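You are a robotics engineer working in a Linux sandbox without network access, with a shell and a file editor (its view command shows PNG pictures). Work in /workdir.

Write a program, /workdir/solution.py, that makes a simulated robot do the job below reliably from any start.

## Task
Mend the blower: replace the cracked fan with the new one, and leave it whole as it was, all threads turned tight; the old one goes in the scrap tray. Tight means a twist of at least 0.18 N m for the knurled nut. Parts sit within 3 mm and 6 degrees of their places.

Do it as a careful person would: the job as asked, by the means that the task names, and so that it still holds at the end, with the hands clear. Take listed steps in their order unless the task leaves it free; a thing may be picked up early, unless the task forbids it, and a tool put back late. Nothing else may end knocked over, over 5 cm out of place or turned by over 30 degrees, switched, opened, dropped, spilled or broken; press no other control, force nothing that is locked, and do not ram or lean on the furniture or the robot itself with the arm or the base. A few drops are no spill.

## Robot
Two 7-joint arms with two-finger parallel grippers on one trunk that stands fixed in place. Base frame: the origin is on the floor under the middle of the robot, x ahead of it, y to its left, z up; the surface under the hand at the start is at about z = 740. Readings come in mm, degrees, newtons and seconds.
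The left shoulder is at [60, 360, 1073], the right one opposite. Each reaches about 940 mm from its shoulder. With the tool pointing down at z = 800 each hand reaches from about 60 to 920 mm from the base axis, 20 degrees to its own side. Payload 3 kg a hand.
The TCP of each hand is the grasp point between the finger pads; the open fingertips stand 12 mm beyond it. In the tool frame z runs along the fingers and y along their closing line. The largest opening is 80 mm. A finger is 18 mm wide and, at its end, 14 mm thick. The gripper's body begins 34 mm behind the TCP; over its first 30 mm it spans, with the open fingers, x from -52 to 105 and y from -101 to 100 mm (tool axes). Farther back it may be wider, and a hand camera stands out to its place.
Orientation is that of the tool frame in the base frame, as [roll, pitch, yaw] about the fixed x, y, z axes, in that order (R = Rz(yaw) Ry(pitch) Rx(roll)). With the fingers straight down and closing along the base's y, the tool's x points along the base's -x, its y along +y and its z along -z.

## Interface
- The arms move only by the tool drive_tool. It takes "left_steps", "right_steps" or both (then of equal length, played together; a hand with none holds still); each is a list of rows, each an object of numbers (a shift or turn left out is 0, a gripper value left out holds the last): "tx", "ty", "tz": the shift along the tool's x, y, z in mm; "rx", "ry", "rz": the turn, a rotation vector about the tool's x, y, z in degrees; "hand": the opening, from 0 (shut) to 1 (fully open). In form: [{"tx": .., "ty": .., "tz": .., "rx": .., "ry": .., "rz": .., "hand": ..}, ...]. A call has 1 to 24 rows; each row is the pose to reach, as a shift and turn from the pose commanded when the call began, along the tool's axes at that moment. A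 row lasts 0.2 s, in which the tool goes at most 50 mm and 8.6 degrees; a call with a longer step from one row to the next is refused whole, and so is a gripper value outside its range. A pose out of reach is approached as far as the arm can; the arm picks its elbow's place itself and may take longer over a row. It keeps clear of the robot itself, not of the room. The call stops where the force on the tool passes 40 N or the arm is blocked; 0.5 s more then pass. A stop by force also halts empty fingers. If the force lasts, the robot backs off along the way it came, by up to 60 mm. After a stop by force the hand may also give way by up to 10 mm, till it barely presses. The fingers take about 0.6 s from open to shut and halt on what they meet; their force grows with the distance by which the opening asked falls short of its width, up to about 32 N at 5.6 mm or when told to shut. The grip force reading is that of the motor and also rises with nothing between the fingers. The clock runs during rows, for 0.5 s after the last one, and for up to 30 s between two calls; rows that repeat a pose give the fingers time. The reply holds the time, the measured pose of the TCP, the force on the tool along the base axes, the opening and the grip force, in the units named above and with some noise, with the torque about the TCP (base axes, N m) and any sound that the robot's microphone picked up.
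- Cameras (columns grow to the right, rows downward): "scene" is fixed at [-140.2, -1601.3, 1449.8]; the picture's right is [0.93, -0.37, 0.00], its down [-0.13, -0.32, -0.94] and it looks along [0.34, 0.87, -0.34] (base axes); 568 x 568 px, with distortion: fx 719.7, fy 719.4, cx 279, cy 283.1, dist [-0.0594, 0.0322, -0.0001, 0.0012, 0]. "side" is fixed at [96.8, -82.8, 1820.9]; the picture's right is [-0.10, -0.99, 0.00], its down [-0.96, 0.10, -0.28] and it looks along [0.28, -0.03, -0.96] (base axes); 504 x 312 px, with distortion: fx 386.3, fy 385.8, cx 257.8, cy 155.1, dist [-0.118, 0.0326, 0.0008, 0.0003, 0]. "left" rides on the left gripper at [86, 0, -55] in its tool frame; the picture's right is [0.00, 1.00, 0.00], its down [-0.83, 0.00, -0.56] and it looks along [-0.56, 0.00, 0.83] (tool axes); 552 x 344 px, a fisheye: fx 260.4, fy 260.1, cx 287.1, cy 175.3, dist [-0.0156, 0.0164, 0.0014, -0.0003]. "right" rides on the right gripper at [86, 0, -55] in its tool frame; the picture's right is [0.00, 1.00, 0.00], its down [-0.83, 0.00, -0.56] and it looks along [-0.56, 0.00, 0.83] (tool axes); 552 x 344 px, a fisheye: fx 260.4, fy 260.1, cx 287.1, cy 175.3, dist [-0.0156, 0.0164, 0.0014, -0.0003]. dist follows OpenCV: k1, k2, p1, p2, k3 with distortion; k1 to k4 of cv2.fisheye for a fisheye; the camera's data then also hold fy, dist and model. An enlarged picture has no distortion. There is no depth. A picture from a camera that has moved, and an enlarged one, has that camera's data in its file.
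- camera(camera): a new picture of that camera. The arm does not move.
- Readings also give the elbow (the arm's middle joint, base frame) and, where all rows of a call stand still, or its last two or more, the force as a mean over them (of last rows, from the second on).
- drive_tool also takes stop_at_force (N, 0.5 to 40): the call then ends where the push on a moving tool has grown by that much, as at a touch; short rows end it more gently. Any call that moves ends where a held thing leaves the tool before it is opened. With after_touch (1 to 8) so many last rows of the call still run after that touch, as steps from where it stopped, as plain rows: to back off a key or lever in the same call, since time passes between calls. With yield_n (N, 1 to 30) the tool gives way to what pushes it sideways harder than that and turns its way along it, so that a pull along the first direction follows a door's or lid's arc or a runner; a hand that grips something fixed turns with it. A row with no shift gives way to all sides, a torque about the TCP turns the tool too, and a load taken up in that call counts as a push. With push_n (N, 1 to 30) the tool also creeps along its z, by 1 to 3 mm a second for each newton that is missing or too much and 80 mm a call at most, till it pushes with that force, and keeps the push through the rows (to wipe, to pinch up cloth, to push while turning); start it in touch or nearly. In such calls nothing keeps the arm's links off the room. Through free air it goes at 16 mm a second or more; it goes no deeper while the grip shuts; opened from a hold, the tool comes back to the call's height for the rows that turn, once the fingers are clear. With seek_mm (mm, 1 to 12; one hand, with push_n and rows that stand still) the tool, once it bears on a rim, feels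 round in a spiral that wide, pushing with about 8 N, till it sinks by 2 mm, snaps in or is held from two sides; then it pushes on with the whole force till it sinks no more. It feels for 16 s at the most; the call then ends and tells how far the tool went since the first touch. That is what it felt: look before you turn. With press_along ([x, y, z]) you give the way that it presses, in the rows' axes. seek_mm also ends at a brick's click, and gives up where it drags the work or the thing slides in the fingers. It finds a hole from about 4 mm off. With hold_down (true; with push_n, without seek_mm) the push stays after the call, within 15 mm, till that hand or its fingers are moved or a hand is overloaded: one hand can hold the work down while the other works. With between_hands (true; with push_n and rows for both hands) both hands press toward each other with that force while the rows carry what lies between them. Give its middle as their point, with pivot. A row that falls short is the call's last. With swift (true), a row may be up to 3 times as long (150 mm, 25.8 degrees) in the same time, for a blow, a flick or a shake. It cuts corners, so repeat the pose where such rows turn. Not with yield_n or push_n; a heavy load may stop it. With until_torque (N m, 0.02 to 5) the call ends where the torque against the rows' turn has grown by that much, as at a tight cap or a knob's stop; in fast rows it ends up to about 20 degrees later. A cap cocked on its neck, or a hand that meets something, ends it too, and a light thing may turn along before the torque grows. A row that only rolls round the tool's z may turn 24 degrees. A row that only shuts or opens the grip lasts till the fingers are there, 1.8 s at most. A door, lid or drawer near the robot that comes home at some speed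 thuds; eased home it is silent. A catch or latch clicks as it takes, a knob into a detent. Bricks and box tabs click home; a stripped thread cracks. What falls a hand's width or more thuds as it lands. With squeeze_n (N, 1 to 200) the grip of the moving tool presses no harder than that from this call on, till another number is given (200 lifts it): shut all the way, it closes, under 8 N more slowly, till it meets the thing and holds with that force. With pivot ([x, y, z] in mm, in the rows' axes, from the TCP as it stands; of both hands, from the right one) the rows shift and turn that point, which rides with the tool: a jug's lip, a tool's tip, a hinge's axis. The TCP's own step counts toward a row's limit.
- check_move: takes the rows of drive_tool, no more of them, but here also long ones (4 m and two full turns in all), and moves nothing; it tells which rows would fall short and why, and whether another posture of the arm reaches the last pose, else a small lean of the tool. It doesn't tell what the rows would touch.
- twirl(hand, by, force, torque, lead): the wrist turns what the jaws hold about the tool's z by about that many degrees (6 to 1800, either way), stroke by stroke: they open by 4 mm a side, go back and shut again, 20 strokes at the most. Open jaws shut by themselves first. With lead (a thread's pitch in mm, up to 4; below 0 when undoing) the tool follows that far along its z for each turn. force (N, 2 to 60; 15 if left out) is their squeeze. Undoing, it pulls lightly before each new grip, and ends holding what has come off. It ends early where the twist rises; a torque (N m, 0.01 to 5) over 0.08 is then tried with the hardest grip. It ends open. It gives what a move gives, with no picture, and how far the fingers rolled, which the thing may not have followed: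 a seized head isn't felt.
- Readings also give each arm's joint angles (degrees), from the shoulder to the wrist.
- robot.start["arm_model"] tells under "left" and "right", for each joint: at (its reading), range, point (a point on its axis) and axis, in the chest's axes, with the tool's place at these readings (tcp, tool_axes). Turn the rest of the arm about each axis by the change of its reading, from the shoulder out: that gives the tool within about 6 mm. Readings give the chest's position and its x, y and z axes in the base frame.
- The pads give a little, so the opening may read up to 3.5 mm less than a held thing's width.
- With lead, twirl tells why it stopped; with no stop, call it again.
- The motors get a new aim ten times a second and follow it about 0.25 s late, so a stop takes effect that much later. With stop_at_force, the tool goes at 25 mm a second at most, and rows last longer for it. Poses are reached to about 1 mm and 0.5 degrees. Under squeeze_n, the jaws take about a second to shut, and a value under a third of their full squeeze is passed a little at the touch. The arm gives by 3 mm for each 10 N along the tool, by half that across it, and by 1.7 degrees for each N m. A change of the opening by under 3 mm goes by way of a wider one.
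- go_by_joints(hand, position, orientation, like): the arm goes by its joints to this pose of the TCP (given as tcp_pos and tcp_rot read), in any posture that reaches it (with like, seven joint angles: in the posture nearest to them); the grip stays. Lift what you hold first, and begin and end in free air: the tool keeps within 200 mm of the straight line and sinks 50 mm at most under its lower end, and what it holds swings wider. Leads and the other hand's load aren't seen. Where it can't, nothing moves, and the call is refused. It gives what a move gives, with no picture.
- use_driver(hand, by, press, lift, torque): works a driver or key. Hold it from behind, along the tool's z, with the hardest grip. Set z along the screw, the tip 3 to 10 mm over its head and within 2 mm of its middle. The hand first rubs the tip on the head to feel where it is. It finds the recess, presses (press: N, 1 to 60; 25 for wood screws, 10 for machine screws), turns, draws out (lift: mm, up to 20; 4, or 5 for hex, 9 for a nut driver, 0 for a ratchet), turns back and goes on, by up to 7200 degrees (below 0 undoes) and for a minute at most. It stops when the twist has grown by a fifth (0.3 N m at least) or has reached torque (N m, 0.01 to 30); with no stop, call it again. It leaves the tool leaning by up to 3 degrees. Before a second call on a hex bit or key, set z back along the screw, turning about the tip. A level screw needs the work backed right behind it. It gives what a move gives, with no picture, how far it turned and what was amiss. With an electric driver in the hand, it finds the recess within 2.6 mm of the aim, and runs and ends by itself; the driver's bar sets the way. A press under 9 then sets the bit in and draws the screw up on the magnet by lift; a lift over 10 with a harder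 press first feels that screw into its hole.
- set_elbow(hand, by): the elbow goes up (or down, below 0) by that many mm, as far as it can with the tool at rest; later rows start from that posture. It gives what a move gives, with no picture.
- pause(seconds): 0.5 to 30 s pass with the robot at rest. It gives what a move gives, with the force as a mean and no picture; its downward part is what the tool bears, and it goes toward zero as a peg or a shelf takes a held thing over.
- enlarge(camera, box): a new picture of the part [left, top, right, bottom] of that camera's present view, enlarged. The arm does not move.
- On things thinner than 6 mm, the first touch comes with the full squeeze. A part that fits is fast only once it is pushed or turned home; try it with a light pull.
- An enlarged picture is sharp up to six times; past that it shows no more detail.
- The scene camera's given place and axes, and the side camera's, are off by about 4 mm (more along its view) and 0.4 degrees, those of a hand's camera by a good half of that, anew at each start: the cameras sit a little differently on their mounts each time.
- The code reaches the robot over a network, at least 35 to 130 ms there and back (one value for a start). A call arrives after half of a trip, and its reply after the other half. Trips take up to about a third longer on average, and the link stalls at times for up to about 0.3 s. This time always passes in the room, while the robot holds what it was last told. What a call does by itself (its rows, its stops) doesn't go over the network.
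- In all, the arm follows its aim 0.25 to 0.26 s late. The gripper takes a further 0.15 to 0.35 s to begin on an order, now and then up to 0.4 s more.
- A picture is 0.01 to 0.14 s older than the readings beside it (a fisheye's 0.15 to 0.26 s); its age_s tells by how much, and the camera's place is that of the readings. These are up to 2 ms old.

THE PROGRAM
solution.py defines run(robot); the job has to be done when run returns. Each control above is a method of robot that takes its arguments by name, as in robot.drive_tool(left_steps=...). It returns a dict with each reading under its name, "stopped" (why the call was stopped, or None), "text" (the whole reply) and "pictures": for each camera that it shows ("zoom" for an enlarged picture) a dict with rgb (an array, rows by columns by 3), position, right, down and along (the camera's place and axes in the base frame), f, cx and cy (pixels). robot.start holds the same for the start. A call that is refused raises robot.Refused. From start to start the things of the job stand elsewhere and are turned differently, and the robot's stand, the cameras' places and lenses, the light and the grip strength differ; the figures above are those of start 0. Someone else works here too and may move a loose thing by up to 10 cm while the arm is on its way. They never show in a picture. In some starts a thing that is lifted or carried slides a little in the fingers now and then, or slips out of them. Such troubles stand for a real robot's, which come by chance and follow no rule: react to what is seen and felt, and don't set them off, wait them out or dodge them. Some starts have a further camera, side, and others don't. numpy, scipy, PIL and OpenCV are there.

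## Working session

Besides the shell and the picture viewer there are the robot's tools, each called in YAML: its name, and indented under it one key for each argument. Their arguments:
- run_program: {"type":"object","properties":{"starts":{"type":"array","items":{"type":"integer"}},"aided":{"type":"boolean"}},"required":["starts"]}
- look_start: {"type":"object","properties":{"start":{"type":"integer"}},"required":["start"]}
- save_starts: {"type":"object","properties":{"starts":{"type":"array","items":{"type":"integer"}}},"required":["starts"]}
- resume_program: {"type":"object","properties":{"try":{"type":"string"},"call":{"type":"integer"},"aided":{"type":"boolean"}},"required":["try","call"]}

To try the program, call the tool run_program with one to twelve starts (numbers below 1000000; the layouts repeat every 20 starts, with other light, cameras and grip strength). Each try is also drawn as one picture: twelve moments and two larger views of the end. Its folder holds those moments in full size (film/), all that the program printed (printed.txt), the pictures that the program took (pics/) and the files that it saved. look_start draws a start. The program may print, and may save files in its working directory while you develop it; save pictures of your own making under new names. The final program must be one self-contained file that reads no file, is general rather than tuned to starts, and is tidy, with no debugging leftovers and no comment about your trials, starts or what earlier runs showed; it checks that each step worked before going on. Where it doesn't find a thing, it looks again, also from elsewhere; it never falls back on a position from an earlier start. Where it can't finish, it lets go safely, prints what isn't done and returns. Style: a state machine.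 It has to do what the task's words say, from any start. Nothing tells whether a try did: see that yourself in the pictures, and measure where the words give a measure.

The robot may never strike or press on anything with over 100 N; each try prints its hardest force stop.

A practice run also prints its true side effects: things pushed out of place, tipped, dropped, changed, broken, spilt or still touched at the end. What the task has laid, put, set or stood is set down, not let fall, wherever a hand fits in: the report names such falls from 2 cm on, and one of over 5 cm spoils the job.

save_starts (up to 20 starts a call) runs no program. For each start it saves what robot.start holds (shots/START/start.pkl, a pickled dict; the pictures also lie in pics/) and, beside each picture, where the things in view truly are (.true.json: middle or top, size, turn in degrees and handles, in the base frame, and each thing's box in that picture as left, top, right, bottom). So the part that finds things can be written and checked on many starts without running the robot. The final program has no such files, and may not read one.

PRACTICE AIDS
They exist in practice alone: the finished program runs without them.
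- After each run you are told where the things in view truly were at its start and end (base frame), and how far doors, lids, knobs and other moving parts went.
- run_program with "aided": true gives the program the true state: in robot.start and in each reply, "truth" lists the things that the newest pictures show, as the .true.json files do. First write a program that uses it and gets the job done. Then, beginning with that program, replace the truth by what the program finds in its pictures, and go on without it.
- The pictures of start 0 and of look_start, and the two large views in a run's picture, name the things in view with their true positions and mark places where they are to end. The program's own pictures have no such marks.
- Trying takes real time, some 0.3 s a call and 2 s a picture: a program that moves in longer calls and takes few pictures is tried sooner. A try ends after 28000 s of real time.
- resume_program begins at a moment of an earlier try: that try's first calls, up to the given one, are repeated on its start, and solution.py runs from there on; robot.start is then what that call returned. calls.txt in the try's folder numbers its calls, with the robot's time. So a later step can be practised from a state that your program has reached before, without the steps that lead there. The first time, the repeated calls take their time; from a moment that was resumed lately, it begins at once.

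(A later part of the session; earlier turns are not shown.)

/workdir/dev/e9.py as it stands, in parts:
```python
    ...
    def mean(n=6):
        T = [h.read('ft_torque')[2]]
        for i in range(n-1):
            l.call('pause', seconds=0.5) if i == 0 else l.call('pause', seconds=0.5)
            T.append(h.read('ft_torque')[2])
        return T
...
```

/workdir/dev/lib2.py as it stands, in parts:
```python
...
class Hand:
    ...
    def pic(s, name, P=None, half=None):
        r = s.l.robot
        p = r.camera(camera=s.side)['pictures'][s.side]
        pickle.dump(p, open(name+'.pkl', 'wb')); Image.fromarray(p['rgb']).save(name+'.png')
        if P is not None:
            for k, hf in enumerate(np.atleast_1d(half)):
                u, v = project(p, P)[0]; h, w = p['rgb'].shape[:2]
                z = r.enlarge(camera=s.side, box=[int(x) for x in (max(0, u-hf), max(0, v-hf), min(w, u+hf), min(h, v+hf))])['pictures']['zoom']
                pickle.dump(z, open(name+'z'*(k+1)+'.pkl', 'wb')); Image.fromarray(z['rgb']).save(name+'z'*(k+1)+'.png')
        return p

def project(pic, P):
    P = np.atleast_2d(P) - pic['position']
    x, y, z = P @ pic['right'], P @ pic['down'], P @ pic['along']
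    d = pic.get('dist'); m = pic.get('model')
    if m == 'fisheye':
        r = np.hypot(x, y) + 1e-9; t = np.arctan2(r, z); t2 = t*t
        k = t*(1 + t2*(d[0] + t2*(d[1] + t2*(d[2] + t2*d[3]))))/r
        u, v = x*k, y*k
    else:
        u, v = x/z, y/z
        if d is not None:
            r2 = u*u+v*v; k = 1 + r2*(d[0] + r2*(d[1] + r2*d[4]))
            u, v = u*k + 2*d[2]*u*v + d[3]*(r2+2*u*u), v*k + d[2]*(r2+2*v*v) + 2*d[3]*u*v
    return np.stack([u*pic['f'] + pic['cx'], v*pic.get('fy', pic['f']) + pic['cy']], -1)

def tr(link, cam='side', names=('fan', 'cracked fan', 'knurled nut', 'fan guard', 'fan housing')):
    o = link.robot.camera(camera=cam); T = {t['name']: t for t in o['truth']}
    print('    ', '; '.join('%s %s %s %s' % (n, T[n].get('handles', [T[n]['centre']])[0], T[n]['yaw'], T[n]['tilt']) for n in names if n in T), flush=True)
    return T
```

View /workdir/pics/m.png

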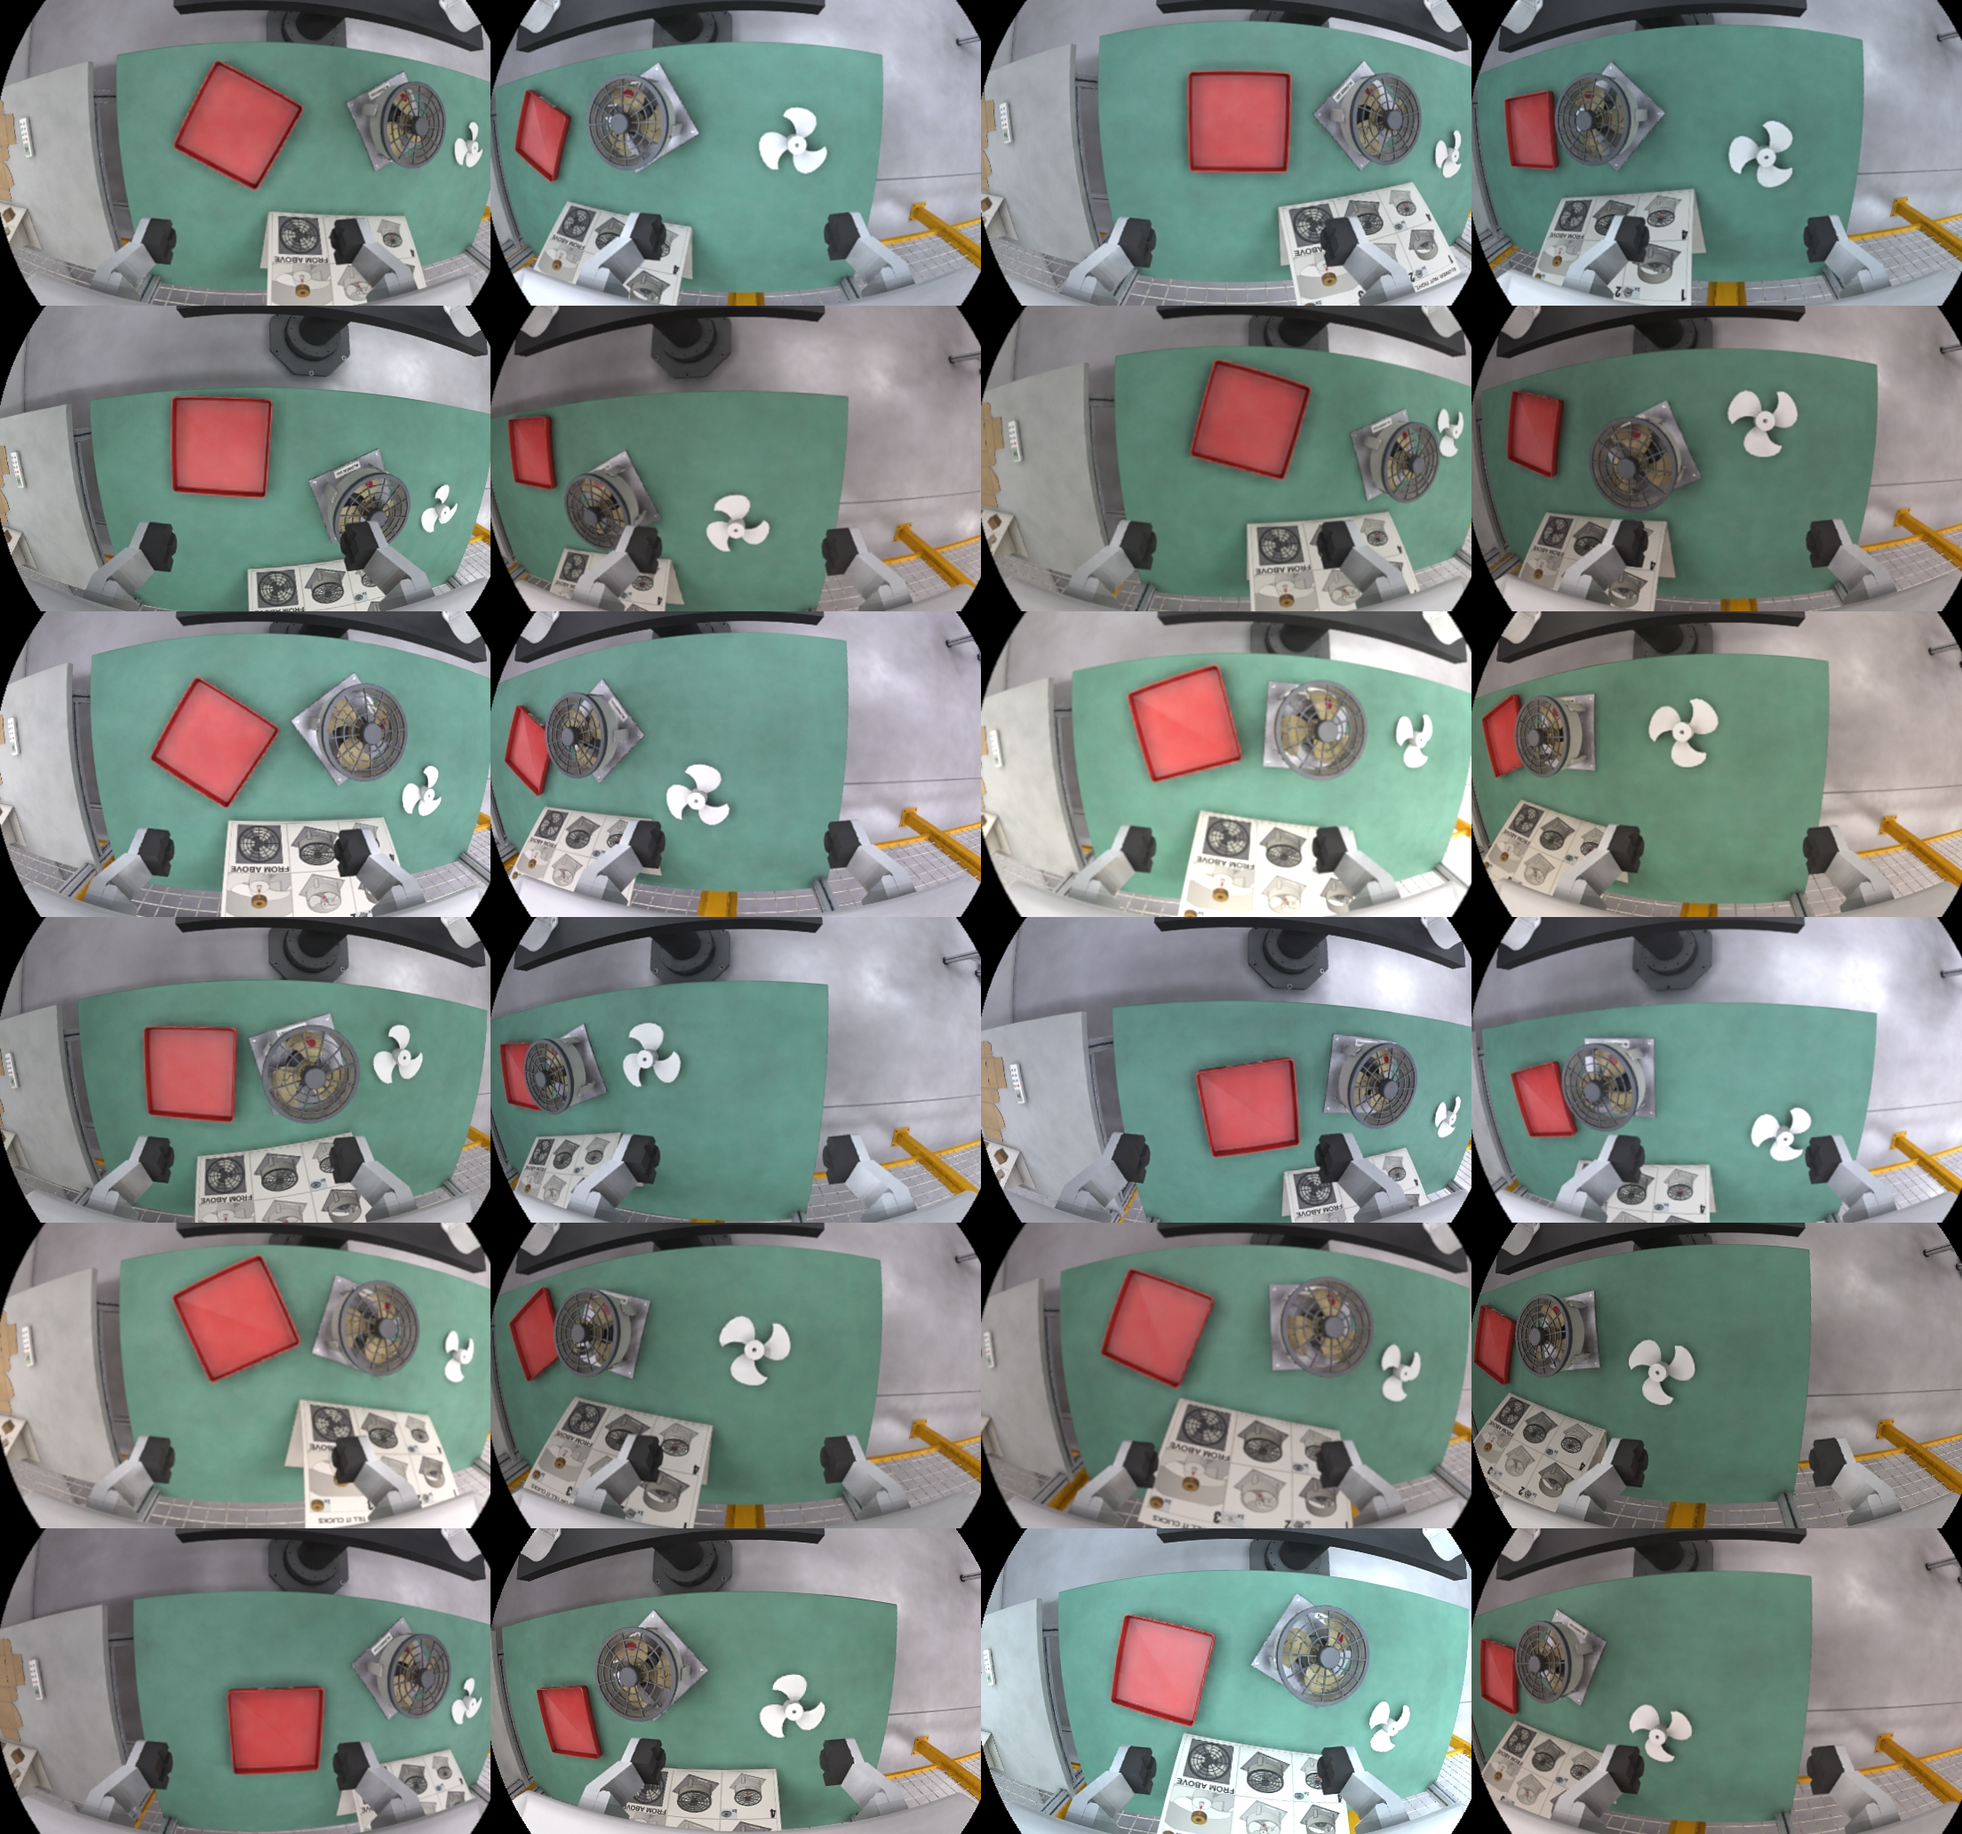

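```bash
cd /workdir; cat > dev/col.py <<'EOF'
import glob,pickle,sys
sys.path.insert(0,'dev')
from lib2 import *
def samp(p,P):
    uv=project(p,P).astype(np.float32)
    return cv2.remap(p['rgb'].astype(np.float32),uv[None,:,0],uv[None,:,1],cv2.INTER_LINEAR)[0]
a=np.linspace(0,6.28,40); ring=np.c_[np.cos(a),np.sin(a),0*a]
for f in sorted(glob.glob('runs/012*/survey_left.pkl')):
    T=pickle.load(open(f.replace('survey_left','truth'),'rb'))
    for s in ('left','right'):
        p=pickle.load(open(f.replace('left',s),'rb'))['pictures'][s]
        im=p['rgb'].reshape(-1,3).astype(float)+1
        g=(im[:,1]>1.15*im[:,0])&(im[:,1]>1.03*im[:,2])&(im[:,1]>40)
        b=np.median(im[g],0)
        F=np.array(T['fan']['handles'][0]); F[2]=776
        w=np.median(samp(p,F+ring*13),0)
        G=np.array(T['fan guard']['centre']); G[2]=872
        k=np.median(samp(p,G+ring*10),0)
        r=np.median(samp(p,np.array(T['scrap']['top'])+ring*60),0)
        lc=lambda c: np.round(np.log([c[0]/c[1],c[2]/c[1]]),2)
        print(f[9:16],s[0],b.round(),lc(b),'sd',np.log(im[g][:,[0,2]]/im[g][:,[1]]).std(0).round(3),'white',w.round(),lc(w/b),'knob',lc(k/b),round(k[1]/b[1],2),'red',lc(r/b))
EOF
python3 dev/col.py
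```

```text
start21 l [106. 154. 143.] [-0.37 -0.07] sd [0.025 0.011] white [252. 255. 255.] [0.36 0.07] knob [0.32 0.17] 0.8 red [1.04 0.12]
start21 r [103. 143. 130.] [-0.33 -0.1 ] sd [0.03  0.012] white [201. 205. 202.] [0.31 0.08] knob [0.3  0.16] 0.71 red [1.12 0.1 ]
start22 l [ 86. 129. 119.] [-0.41 -0.08] sd [0.026 0.011] white [210. 221. 227.] [0.35 0.11] knob [0.32 0.17] 0.78 red [1.14 0.13]
start22 r [104. 150. 140.] [-0.37 -0.07] sd [0.029 0.009] white [236. 238. 240.] [0.36 0.08] knob [0.31 0.16] 0.76 red [1.12 0.11]
start23 l [ 93. 127. 112.] [-0.31 -0.13] sd [0.027 0.013] white [232. 223. 220.] [0.35 0.11] knob [0.34 0.18] 0.68 red [1.18 0.1 ]
start23 r [102. 144. 130.] [-0.34 -0.1 ] sd [0.032 0.012] white [249. 252. 251.] [0.34 0.1 ] knob [0.31 0.16] 0.78 red [1.08 0.1 ]
start24 l [ 84. 114.  98.] [-0.31 -0.15] sd [0.028 0.014] white [212. 203. 200.] [0.35 0.14] knob [0.33 0.19] 0.72 red [1.07 0.14]
start24 r [ 91. 128. 112.] [-0.34 -0.13] sd [0.035 0.013] white [227. 230. 229.] [0.33 0.13] knob [0.33 0.18] 0.86 red [1.17 0.12]
start25 l [110. 152. 140.] [-0.32 -0.08] sd [0.022 0.011] white [255. 254. 255.] [0.33 0.08] knob [0.32 0.18] 0.78 red [1.08 0.12]
start25 r [117. 162. 150.] [-0.33 -0.08] sd [0.025 0.009] white [255. 255. 255.] [0.32 0.08] knob [0.31 0.16] 0.79 red [1.06 0.1 ]
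start26 l [104. 138. 115.] [-0.28 -0.18] sd [0.022 0.012] white [238. 228. 220.] [0.32 0.15] knob [0.33 0.17] 0.78 red [1.24 0.1 ]
start26 r [138. 187. 164.] [-0.3  -0.13] sd [0.029 0.013] white [254. 255. 254.] [0.3  0.13] knob [0.3  0.15] 0.84 red [1.1  0.09]
start27 l [ 97. 139. 128.] [-0.36 -0.08] sd [0.025 0.012] white [225. 229. 236.] [0.34 0.11] knob [0.31 0.17] 0.74 red [0.97 0.12]
start27 r [ 99. 138. 124.] [-0.33 -0.11] sd [0.032 0.012] white [232. 233. 233.] [0.33 0.11] knob [0.31 0.17] 0.83 red [1.04 0.12]
start28 l [111. 158. 148.] [-0.35 -0.07] sd [0.023 0.01 ] white [255. 255. 255.] [0.35 0.07] knob [0.32 0.17] 0.71 red [1.19 0.11]
start28 r [101. 145. 138.] [-0.36 -0.05] sd [0.026 0.009] white [237. 244. 245.] [0.33 0.05] knob [0.33 0.17] 0.8 red [1.14 0.11]
start29 l [ 93. 128. 113.] [-0.32 -0.12] sd [0.028 0.012] white [230. 226. 227.] [0.33 0.13] knob [0.33 0.18] 0.78 red [1.28 0.12]
start29 r [115. 153. 136.] [-0.29 -0.12] sd [0.027 0.011] white [255. 254. 254.] [0.29 0.12] knob [0.3  0.16] 0.77 red [1.16 0.1 ]
start30 l [ 82. 112.  97.] [-0.31 -0.14] sd [0.026 0.012] white [198. 192. 186.] [0.34 0.11] knob [0.33 0.18] 0.82 red [1.23 0.11]
start30 r [ 98. 132. 118.] [-0.3  -0.11] sd [0.027 0.011] white [222. 218. 217.] [0.32 0.11] knob [0.32 0.18] 0.83 red [1.07 0.12]
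start34 l [101. 138. 123.] [-0.31 -0.12] sd [0.028 0.012] white [254. 252. 251.] [0.32 0.11] knob [0.32 0.17] 0.81 red [1.17 0.11]
start34 r [ 98. 134. 121.] [-0.31 -0.1 ] sd [0.029 0.012] white [245. 244. 245.] [0.32 0.11] knob [0.32 0.18] 0.78 red [1.26 0.1 ]
start35 l [ 93. 124. 107.] [-0.29 -0.15] sd [0.024 0.011] white [225. 214. 210.] [0.34 0.13] knob [0.33 0.18] 0.81 red [1.16 0.11]
start35 r [125. 185. 174.] [-0.39 -0.06] sd [0.026 0.009] white [254. 255. 255.] [0.39 0.06] knob [0.29 0.15] 0.83 red [0.96 0.1 ]
```

```bash
cd /workdir; cat > dev/prof.py <<'EOF'
import pickle,sys
sys.path.insert(0,'dev')
from lib2 import *
from scipy.optimize import minimize
from scipy.ndimage import gaussian_filter1d
def samp(p,P):
    sh=P.shape[:-1]; uv=project(p,P.reshape(-1,3)).astype(np.float32).reshape(sh+(2,))
    return cv2.remap(p['rgb'].astype(np.float32),uv[...,0],uv[...,1],cv2.INTER_LINEAR)
a=np.radians(np.arange(0,360,2.)); ring=np.c_[np.cos(a),np.sin(a),0*a]
def prof(p,c,rs): return np.median(samp(p,np.array(c)+rs[:,None,None]*ring),1)
def edges(name,f,c,z,r0,r1,rf):
    p=pickle.load(open(f,'rb')); rs=np.arange(r0,r1,0.05)
    rr=np.arange(rf[0],rf[1],0.1)
    cost=lambda q:-(np.diff(gaussian_filter1d(prof(p,[q[0],q[1],z],rr),2,axis=0),axis=0)**2).sum()
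    best=min(((c[0]+i,c[1]+j) for i in np.arange(-4,4.1,1) for j in np.arange(-4,4.1,1)),key=cost)
    q=minimize(cost,best,method='Nelder-Mead',options=dict(initial_simplex=[best,np.add(best,[.5,0]),np.add(best,[0,.5])])).x
    P=gaussian_filter1d(prof(p,[q[0],q[1],z],rs),2,axis=0); d=np.diff(P.mean(1)); m=np.linalg.norm(np.diff(P,axis=0),axis=1)
    pk=[i for i in range(3,len(m)-3) if m[i]==m[max(0,i-8):i+9].max() and m[i]>0.12*m.max()]
    print(name,q.round(2),'cam h',round(p['position'][2]-z,1),[(round(rs[i]+.025,2),round(float(d[i]),1)) for i in pk])
edges('guard L','runs/003_start0/topz.pkl',(418,-18),856,22,100,(85,100))
edges('knob L','runs/003_start0/topzz.pkl',(418,-18),872,15,25,(15,25))
edges('guard R obl table','runs/010_start0/guardoblz.pkl',(679,-520),753,22,100,(85,100))
edges('guard R obl','runs/010_start0/endz.pkl',(416,-18),856,22,100,(85,100))
edges('hous R','runs/005_start0/topz.pkl',(418,-18),852,80,100,(85,100))
edges('hous L','runs/009_start0/topz.pkl',(417,-18),852,80,100,(85,100))
edges('nut R','runs/005_start0/topzz.pkl',(418,-18),846,2,17,(12,17))
edges('hub R','runs/005_start0/topzz.pkl',(418,-18),832,17,24,(18,24))
edges('hub L','runs/003_start0/fanzz.pkl',(408,233),776,2,24,(18,24))
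edges('hub L old','runs/006_start0/topzz.pkl',(417,-20),832,2,24,(18,24))
edges('shaft L','runs/009_start0/topzz.pkl',(417,-18),843,1,6,(2,5))
EOF
python3 dev/prof.py
```

```text
guard L [418.22 -17.8 ] cam h 222.0 [(np.float64(22.43), -0.5), (np.float64(28.93), 1.3), (np.float64(30.38), 0.5), (np.float64(35.73), -3.6), (np.float64(36.73), 3.0), (np.float64(39.28), 0.3), (np.float64(52.38), -3.2), (np.float64(53.43), 4.3), (np.float64(55.88), -0.3), (np.float64(65.33), 0.5), (np.float64(65.98), -0.7), (np.float64(66.68), 0.6), (np.float64(67.73), -0.7), (np.float64(69.18), -2.9), (np.float64(70.28), 4.5), (np.float64(72.68), -0.8), (np.float64(85.18), -4.3), (np.float64(86.58), 4.3), (np.float64(94.78), -0.7), (np.float64(95.63), 2.1)]
knob L [418.26 -17.7 ] cam h 206.0 [(np.float64(18.73), -4.5), (np.float64(21.03), -0.7)]
guard R obl table [ 679.3 -519.9] cam h 132.6 [(np.float64(22.53), 0.7), (np.float64(22.98), -0.8), (np.float64(24.13), -0.4), (np.float64(37.08), 1.5), (np.float64(39.28), -1.2), (np.float64(40.13), -1.2), (np.float64(52.08), -0.8), (np.float64(52.58), -0.8), (np.float64(53.53), 1.4), (np.float64(54.23), 1.7), (np.float64(56.83), -1.0), (np.float64(69.03), -0.9), (np.float64(69.78), -1.2), (np.float64(71.38), 1.9), (np.float64(73.63), -2.4), (np.float64(87.83), 4.2), (np.float64(96.03), 0.8), (np.float64(96.58), -0.9)]
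guard R obl [413.12 -19.63] cam h 120.5 [(np.float64(31.28), 0.3), (np.float64(32.58), 0.6), (np.float64(33.03), 0.7), (np.float64(34.48), -0.8), (np.float64(36.38), -0.4), (np.float64(37.28), -0.6), (np.float64(38.13), 0.5), (np.float64(39.18), 0.5), (np.float64(39.78), 0.5), (np.float64(53.73), -1.9), (np.float64(54.58), 1.2), (np.float64(55.33), 0.4), (np.float64(56.28), 0.4), (np.float64(70.13), -2.0), (np.float64(71.03), 1.6), (np.float64(71.88), 0.7), (np.float64(84.13), -1.2), (np.float64(85.93), -3.1), (np.float64(87.38), 2.6), (np.float64(93.23), -0.4), (np.float64(96.63), 0.6), (np.float64(97.68), 0.7)]
hous R [417.31 -18.54] cam h 152.2 [(np.float64(88.52), 6.3), (np.float64(91.92), -6.6)]
hous L [417.06 -19.04] cam h 160.4 [(np.float64(87.87), 7.9), (np.float64(91.27), -7.7)]
nut R [417.44 -18.15] cam h 158.1 [(np.float64(2.92), -18.2), (np.float64(4.27), 7.6), (np.float64(5.22), 12.1), (np.float64(14.57), -8.2)]
hub R [416.83 -19.96] cam h 172.1 [(np.float64(19.13), -1.8), (np.float64(19.83), -1.5), (np.float64(22.93), -6.5)]
hub L [408.66 232.03] cam h 215.2 [(np.float64(3.67), 14.5), (np.float64(4.22), 8.3), (np.float64(5.47), 5.2), (np.float64(20.87), -14.3)]
hub L old [417.35 -20.55] cam h 177.3 [(np.float64(3.12), -6.8), (np.float64(4.17), -10.0), (np.float64(5.47), 14.2), (np.float64(20.87), -15.0)]
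shaft L [417.31 -19.11] cam h 169.5 [(np.float64(2.98), -17.1), (np.float64(3.93), 17.1), (np.float64(5.48), -9.9)]
```

```bash
cd /workdir; ls; ls dev runs; cat dev/lib2.py
```

```text
dev
pics
runs
shots
solution.py
start0
dev:
col.py
e1.py
e10.py
e2.py
e3.py
e4.py
e5.py
e6.py
e7.py
e8.py
e9.py
lib.py
lib2.py
mont.py
prof.py

runs:
002_start0
003_start0
004_start0
005_start0
006_start0
007_start0
008_start0
009_start0
010_start0
011_start0
012_start21
012_start22
012_start23
012_start24
012_start25
012_start26
012_start27
012_start28
012_start29
012_start30
012_start34
012_start35
import math, pickle
import numpy as np, cv2
from PIL import Image
from scipy.spatial.transform import Rotation as Rot

Z = np.array([0, 0, 1.])
DOWN = np.diag([-1.0, 1.0, -1.0])
CAM = np.array([86.0, 0, -55.0])
def rot(axis, a): return Rot.from_euler(axis, a, degrees=True).as_matrix()
def axes(yaw, pitch=0.0): return rot('z', yaw) @ DOWN @ rot('y', pitch)
def wrap(a, period=360.0): return (a + period/2) % period - period/2
KEYS = ('tx', 'ty', 'tz', 'rx', 'ry', 'rz')

class Link:
    def __init__(s, robot): s.robot = robot; s.last = robot.start
    def call(s, name, **kw):
        s.last = getattr(s.robot, name)(**kw); return s.last

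def tail(o):
    ls = o['text'].split('\n')
    k = [i for i, l in enumerate(ls) if l.startswith('chest axes')]
    return (' | '.join(ls[k[0]+1:]) if k else o['text'])[:260]

class Hand:
    def __init__(s, link, side):
        s.l = link; s.side = side; s.sign = 1 if side == 'left' else -1
    def read(s, k): return s.l.last[s.side+'_'+k]
    @property
    def pos(s): return np.array(s.read('tcp_pos'), float)
    @property
    def R(s): return rot('xyz', s.read('tcp_rot'))
    @property
    def yaw(s):
        y = s.R[:, 1]; a = math.degrees(math.atan2(-y[0], y[1])); p = s.pos
        guess = math.degrees(math.atan2(p[1]-360*s.sign, p[0]-60)) + s.sign*s.read('joint angles')[6]
        return guess + wrap(a - guess)
    @property
    def pitch(s):
        R = s.R; return math.degrees(math.atan2(R[2, 0], -R[2, 2]))
    def rows(s, rows, **kw): return s.l.call('drive_tool', **{s.side+'_steps': rows}, **kw)
    def go(s, p=None, yaw=None, pitch=0.0, step=40.0, hand=None, **kw):
        p0, y0, t0 = s.pos, s.yaw, s.pitch
        p = p0 if p is None else np.array(p, float); yaw = y0 if yaw is None else yaw
        n = max(1, math.ceil(np.linalg.norm(p-p0)/step), math.ceil(math.hypot(yaw-y0, pitch-t0)/7.5))
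        way = [(p0+(p-p0)*i/n, axes(y0+(yaw-y0)*i/n, t0+(pitch-t0)*i/n)) for i in range(1, n+1)]
        ps, Rs = p0, s.R
        for k in range(0, n, 24):
            rows = [dict(zip(KEYS, map(float, np.r_[Rs.T@(q-ps), Rot.from_matrix(Rs.T@R).as_rotvec(degrees=True)]))) for q, R in way[k:k+24]]
            if hand is not None: rows[0]['hand'] = hand
            o = s.rows(rows, **kw)
            if o['stopped']: return o
            ps, Rs = way[k:k+24][-1]
        if np.linalg.norm(s.pos-p) > 12: s.show('SHORT %s' % p); raise RuntimeError('short')
        return o
    def fine(s, p, yaw=None, tol=0.5, **kw):
        yaw = s.yaw if yaw is None else yaw
        s.go(p, yaw, **kw)
        for i in range(6):
            if np.linalg.norm((s.pos-p)*[1, 1, 0.6]) < tol: break
            s.go(p, yaw)
    def roll(s, by, tz=0.0, per=23.0, **kw):
        n = max(1, math.ceil(abs(by)/per))
        return s.rows([{'rz': -by*i/n, 'tz': tz*i/n} for i in range(1, n+1)], **kw)
    def dz(s, d, step=3.0, **kw):
        n = max(1, math.ceil(abs(d)/step))
        return s.rows([{'tz': -d*i/n} for i in range(1, n+1)], **kw)
    def grip(s, mm, **kw): return s.rows([{'hand': mm/80.0}], **kw)
    def show(s, tag=''):
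        o = s.l.last; h = s.side
        print(tag, 't', o['clock'], o[h+'_tcp_pos'], o[h+'_tcp_rot'][:2], 'yaw %.1f' % s.yaw, 'F', o.get(h+'_mean force', o[h+'_contact_force']), 'T', o[h+'_ft_torque'], 'w', o[h+'_gripper_width'], o[h+'_gripper_force'], o.get(h+" joints allow a turn about the tool's z of", ''), '||', tail(o), flush=True)
    def pic(s, name, P=None, half=None):
        r = s.l.robot
        p = r.camera(camera=s.side)['pictures'][s.side]
        pickle.dump(p, open(name+'.pkl', 'wb')); Image.fromarray(p['rgb']).save(name+'.png')
        if P is not None:
            for k, hf in enumerate(np.atleast_1d(half)):
                u, v = project(p, P)[0]; h, w = p['rgb'].shape[:2]
                z = r.enlarge(camera=s.side, box=[int(x) for x in (max(0, u-hf), max(0, v-hf), min(w, u+hf), min(h, v+hf))])['pictures']['zoom']
                pickle.dump(z, open(name+'z'*(k+1)+'.pkl', 'wb')); Image.fromarray(z['rgb']).save(name+'z'*(k+1)+'.png')
        return p

def project(pic, P):
    P = np.atleast_2d(P) - pic['position']
    x, y, z = P @ pic['right'], P @ pic['down'], P @ pic['along']
    d = pic.get('dist'); m = pic.get('model')
    if m == 'fisheye':
        r = np.hypot(x, y) + 1e-9; t = np.arctan2(r, z); t2 = t*t
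        k = t*(1 + t2*(d[0] + t2*(d[1] + t2*(d[2] + t2*d[3]))))/r
        u, v = x*k, y*k
    else:
        u, v = x/z, y/z
        if d is not None:
            r2 = u*u+v*v; k = 1 + r2*(d[0] + r2*(d[1] + r2*d[4]))
            u, v = u*k + 2*d[2]*u*v + d[3]*(r2+2*u*u), v*k + d[2]*(r2+2*v*v) + 2*d[3]*u*v
    return np.stack([u*pic['f'] + pic['cx'], v*pic.get('fy', pic['f']) + pic['cy']], -1)

def tr(link, cam='side', names=('fan', 'cracked fan', 'knurled nut', 'fan guard', 'fan housing')):
    o = link.robot.camera(camera=cam); T = {t['name']: t for t in o['truth']}
    print('    ', '; '.join('%s %s %s %s' % (n, T[n].get('handles', [T[n]['centre']])[0], T[n]['yaw'], T[n]['tilt']) for n in names if n in T), flush=True)
    return T
```

```bash
cd /workdir; for f in dev/e6.py dev/e7.py dev/e8.py dev/e9.py dev/e10.py; do echo "=== $f"; cat $f; done; cat dev/mont.py
```

```text
=== dev/e6.py
def run(robot):
    l = Link(robot); h = Hand(l, 'right')
    H = np.array([417.3, -18.3, 0])
    h.roll(-h.yaw)
    h.go([560, -260, 915], 0); h.go([570, -260, 790], 0); h.show('over')
    h.dz(-45, 5, stop_at_force=3); h.show('set')
    h.grip(45); h.dz(60, 20); h.pic('nuttable', [570, -260, 750], 50); h.go([560, -260, 920], 0, hand=0); tr(l, 'right')
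    h.go(H+Z*900)
    for d in [0.5]*6 + [-0.5]*12 + [0.0]*2 + [1.0]*4 + [-2.0, 2.0, -2.0, 2.0]:
        h.rows([{'tx': -d}]); print(d, h.pos)
    h.fine(H+Z*865, 0)
    h.dz(-20, 3, stop_at_force=2); h.show('shaft top')
    h.dz(10); h.grip(52)
    for yaw in (0, 15, 30, 45, 60):
        h.go(H+Z*842, yaw)
        h.dz(-24, 3, stop_at_force=2); h.show('blade %d' % yaw)
        h.dz(842-h.pos[2], 10)
    tr(l, 'right')
    h.fine(H+Z*836, 0)
    h.grip(0); h.show('grip')
    h.pic('oldgrip', h.pos, 70)
    h.dz(60, 5, stop_at_force=8); h.show('pull'); tr(l, 'right')
    h.go(H+Z*915); h.pic('oldheld')
    h.go([415, -377, 915]); h.go([415, -377, 805]); h.show()
    h.dz(-40, 5, stop_at_force=3); h.show('set')
    h.grip(56); h.dz(100, 30); tr(l, 'right')
    h.go([450, -400, 1050], hand=1)
    h = Hand(l, 'left')
    h.go([457, -18, 920], 0, -34); h.pic('top', H+Z*840, [150, 45])
    h.fine(H+Z*900, 0); h.pic('obl', H+Z*825, 50)
=== dev/e7.py
def run(robot):
    l = Link(robot); h = Hand(l, 'left')
    H = np.array([417.3, -18.3, 0]); F = np.array([408., 233, 0])
    h.go([440, -18, 930], 0); h.go([457, -18, 920], 0, 34); h.pic('top', H+Z*840, [150, 45])
    h.go(F+Z*920, 0, hand=0.75); h.fine(F+Z*830, 0); h.pic('fanobl', F+Z*776, [150, 50])
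    h.fine(F+Z*776, 0, step=15); h.grip(0); h.show('grip'); h.pic('fangrip', h.pos, 70)
    h.dz(120, 20); h.go(H+Z*900, -21); h.fine(H+Z*884, -21); h.show('over'); tr(l, 'left')
    h.pic('fanheld', h.pos, 70)
    h.dz(-60, 3, stop_at_force=5); h.show('down'); tr(l, 'left')
    if h.pos[2] > 836:
        h.rows([{}, {}], push_n=10, seek_mm=4); h.show('seek'); tr(l, 'left')
        h.dz(-50, 3, stop_at_force=5); h.show('down'); tr(l, 'left')
    h.grip(56); h.dz(70, 20); h.pic('fanon', H+Z*832, 60); tr(l, 'left')
    h.go([450, 350, 1000], 0, hand=1)
    h = Hand(l, 'right'); N = np.array([570., -263, 0])
    h.go(N+Z*900, 0, hand=0.6); h.go(N+Z*790, 0); h.fine(N+Z*754, 0, step=10); h.grip(0); h.show('grip')
    h.dz(140, 25); h.go(H+Z*900, 0); h.roll(235); h.fine(H+Z*862, 235); h.show('over'); h.pic('nutheld', h.pos, 70)
    h.dz(-14, 2, stop_at_force=4); h.show('down'); tr(l, 'right')
    for i in range(12):
        h.rows([{'rz': 290*k/13} for k in range(1, 14)], push_n=4, until_torque=0.15); h.show('turn'); tr(l, 'right')
        if l.last['stopped']: break
        z = h.pos[2]
        if i < 2:
            h.dz(4, 1, stop_at_force=4); h.show('pull'); h.dz(z-h.pos[2])
        h.grip(40); h.roll(235-h.yaw); h.fine(H+Z*z, 235, tol=0.8); h.grip(0)
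    h.pic('nuton')
=== dev/e8.py
def run(robot):
    l = Link(robot); h = Hand(l, 'right')
    H = np.array([416., -18, 0]); z = h.pos[2]
    for i in range(12):
        h.grip(40); h.roll(235-h.yaw); h.fine(H+Z*z, 235, tol=0.9); h.grip(0)
        h.rows([{'rz': 290*k/13, 'tz': k/13} for k in range(1, 14)], until_torque=0.12); h.show('turn')
        z -= (235-h.yaw)/290
        if l.last['stopped']: break
    tr(l, 'right')
    if h.yaw < 30:
        h.grip(40); h.roll(200-h.yaw); h.fine(H+Z*z, 200, tol=0.9); h.grip(0)
    for i in range(25):
        h.rows([{'rz': 2}]); h.show('step')
        if i % 4 == 3: tr(l, 'right')
        if abs(h.read('ft_torque')[2]) > 0.42: break
    l.call('pause', seconds=2); h.show('pause')
    h.grip(45); h.show('open'); tr(l, 'right')
    h.dz(60, 20); h.roll(-h.yaw); h.pic('nuton', H+Z*840, 60)
    G = np.array([679.3, -520, 0])
    h.go([480, -400, 920], 0, hand=0.75); h.go(G+Z*830); h.pic('guardobl', G+Z*760, [150, 50]); h.fine(G+Z*767.5, 0, step=15); h.grip(0); h.show('grip')
    h.pic('guardgrip', h.pos, 70)
    h.dz(60, 20); h.go([480, -400, 920]); h.go(H+Z*900); h.fine(H+Z*885); h.pic('guardover', H+Z*856, 170)
    h.dz(-20, 2, stop_at_force=3); h.show('touch'); tr(l, 'right')
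    for i in range(12):
        h.rows([{'tz': 1}, {'tz': 1}, {'tz': 1}]); h.show('press')
        if 'heard' in l.last or h.read('contact_force')[2] > 28: break
    tr(l, 'right')
    h.dz(4, 1, stop_at_force=4); h.show('pull')
    h.grip(60); h.dz(60, 20); tr(l, 'right'); h.pic('end', H+Z*856, 170)
=== dev/e9.py
def run(robot):
    l = Link(robot); h = Hand(l, 'right')
    def mean(n=6):
        T = [h.read('ft_torque')[2]]
        for i in range(n-1):
            l.call('pause', seconds=0.5) if i == 0 else l.call('pause', seconds=0.5)
            T.append(h.read('ft_torque')[2])
        return T
    h.show('start')
    h.roll(-90, 0.3); h.show()
    h.rows([{'rz': 4*k} for k in range(1, 25)], until_torque=0.08); h.show('seat'); tr(l, 'right', ('knurled nut', 'fan', 'fan housing'))
    for i in range(22):
        h.rows([{'rz': 3}]); T = mean(4); print('yaw %.1f' % h.yaw, T, 'mean %.3f' % np.mean(T), l.last.get('heard', ''), h.read('mean force'))
        if i % 2: tr(l, 'right', ('knurled nut', 'fan', 'fan housing'))
    h.grip(40); h.grip(0)
    for i in range(14):
        h.rows([{'rz': -3}]); T = mean(3); print('yaw %.1f' % h.yaw, T, 'mean %.3f' % np.mean(T), l.last.get('heard', ''))
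        if i % 2: tr(l, 'right', ('knurled nut', 'fan', 'fan housing'))
    l.call('twirl', hand='right', by=180, torque=0.3, lead=1.25, force=30); h.show('twirl'); tr(l, 'right', ('knurled nut', 'fan', 'fan housing'))
=== dev/e10.py
def run(robot):
    l = Link(robot); R = Hand(l, 'right'); L = Hand(l, 'left')
    print(list(robot.start['pictures']))
    T = {t['name']: t for t in robot.start['truth']}
    for h in (L, R):
        h.go([h.pos[0], h.pos[1], 1130], 0); h.go([480, 300*h.sign, 1180], 0, 22); h.show('survey')
    for h in (L, R):
        o = l.call('camera', camera=h.side); pickle.dump(o, open('survey_'+h.side+'.pkl', 'wb'))
        T.update({t['name']: t for t in o['truth']})
    pickle.dump(T, open('truth.pkl', 'wb'))
    H = np.array(T['fan guard']['centre'])*[1, 1, 0]; F = np.array(T['fan']['handles'][0])*[1, 1, 0]
    L.go([450, 450, 1100], 0)
    R.go(H+Z*1060, 0); R.go(H+Z*940, 0); R.pic('g0', H+Z*856, 165); R.show()
    R.roll(180); R.pic('g1', H+Z*856, 165); R.show(); R.roll(-180)
    R.go(H+Z*1060, 0); R.go([450, -450, 1100], 0)
    L.go(F+Z*1060, 0); L.go(F+Z*860, 0); L.pic('f0', F+Z*770, [150, 45]); L.show(); tr(l, 'left')
import sys
from PIL import Image, ImageDraw
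out, cols = sys.argv[1], int(sys.argv[2])
ims = [Image.open(f).convert('RGB') for f in sys.argv[3:]]
w = max(i.width for i in ims); h = max(i.height for i in ims)
W = Image.new('RGB', (w*cols, h*((len(ims)+cols-1)//cols)))
d = ImageDraw.Draw(W)
for k, (i, f) in enumerate(zip(ims, sys.argv[3:])):
    W.paste(i, ((k%cols)*w, (k//cols)*h)); d.text(((k%cols)*w+3, (k//cols)*h+3), f[-40:], fill=(255,255,0))
W.save(out)
```

```bash
cd /workdir; ls runs/012_start21 runs/012_start21/pics runs/012_start22; ls shots/0 shots/0/pics; cat shots/0/pics/*left*.true.json | head -80; cat runs/012_start21/printed.txt
```

```text
runs/012_start21:
calls.txt
film
film.png
pics
printed.txt
solution.py
survey_left.pkl
survey_right.pkl
truth.pkl

runs/012_start21/pics:
000_left.json
000_left.png
000_right.json
000_right.png
000_scene.json
000_scene.png
000_side.json
000_side.png
005_left.json
005_left.png
006_right.json
006_right.png

runs/012_start22:
calls.txt
film
film.png
pics
printed.txt
solution.py
survey_left.pkl
survey_right.pkl
truth.pkl
shots/0:
pics
start.pkl

shots/0/pics:
000_left.json
000_left.png
000_left.true.json
000_right.json
000_right.png
000_right.true.json
000_scene.json
000_scene.png
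000_scene.true.json
000_side.json
000_side.png
000_side.true.json
{"time_s": 0.0, "things": [{"name": "fan housing", "centre": [418.0, -18.0, 796.0], "size": [200.0, 200.0, 112.0], "yaw": -91.0, "tilt": 0, "foot_top_z": [740.0, 852.0], "box": [55, -58, 244, 117]}, {"name": "fan", "centre": [405.0, 229.0, 758.0], "size": [158.0, 154.0, 36.0], "yaw": -69.0, "tilt": 0, "foot_top_z": [740.0, 776.0], "handles": [[408.0, 233.0, 769.0]], "box": [277, -43, 396, 68]}, {"name": "knurled nut", "centre": [418.0, -18.0, 839.0], "size": [30.0, 29.0, 14.0], "yaw": -91.0, "tilt": 0, "foot_top_z": [832.0, 846.0], "box": [134, 24, 147, 44]}, {"name": "fan guard", "centre": [418.0, -18.0, 858.0], "size": [194.0, 194.0, 29.0], "yaw": -91.0, "tilt": 0, "foot_top_z": [843.0, 872.0], "box": [47, -65, 222, 126]}, {"name": "cracked fan", "centre": [413.0, -20.0, 814.0], "size": [158.0, 154.0, 36.0], "yaw": -91.0, "tilt": 0, "foot_top_z": [796.0, 832.0], "handles": [[418.0, -18.0, 825.0]], "box": [91, -41, 206, 93]}, {"name": "scrap", "top": [415.0, -377.0, 744.0], "size": [214.0, 214.0], "yaw": -110.0}, {"name": "leaflet", "centre": [725.0, -114.0, 873.0], "size": [420.0, 193.0, 265.0], "yaw": -78.0, "tilt": 0, "foot_top_z": [740.0, 1005.0], "box": [38, 125, 263, 346]}, {"name": "scrap tray", "centre": [415.0, -377.0, 755.0], "size": [220.0, 220.0, 30.0], "yaw": -110.0, "tilt": 0, "foot_top_z": [740.0, 770.0], "box": [-10, -22, 96, 140]}]}['scene', 'right', 'left', 'side']
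survey t 2.1 [480.4, 300.0, 1178.4] [-179.7, -21.7] yaw 0.1 F [0.4, 0.8, 0.3] T [-0.03, 0.0, 0.0] w 80.2 0.1 [220.0, -110.0] || 
survey t 4.4 [479.2, -298.1, 1181.8] [179.7, -21.6] yaw 0.1 F [-0.1, -0.4, 0.3] T [0.01, 0.02, 0.03] w 80.1 0.0 [110.0, -220.0] || 
Traceback (most recent call last):
  File "solution.py", line 112, in run
    L.go([450, 450, 1100], 0)
    ~~~~^^^^^^^^^^^^^^^^^^^^^
  File "solution.py", line 42, in go
    p0, y0, t0 = s.pos, s.yaw, s.pitch
                 ^^^^^
  File "solution.py", line 29, in pos
    def pos(s): return np.array(s.read('tcp_pos'), float)
                                ~~~~~~^^^^^^^^^^^
  File "solution.py", line 27, in read
    def read(s, k): return s.l.last[s.side+'_'+k]
                           ~~~~~~~~^^^^^^^^^^^^^^
KeyError: 'left_tcp_pos'
```

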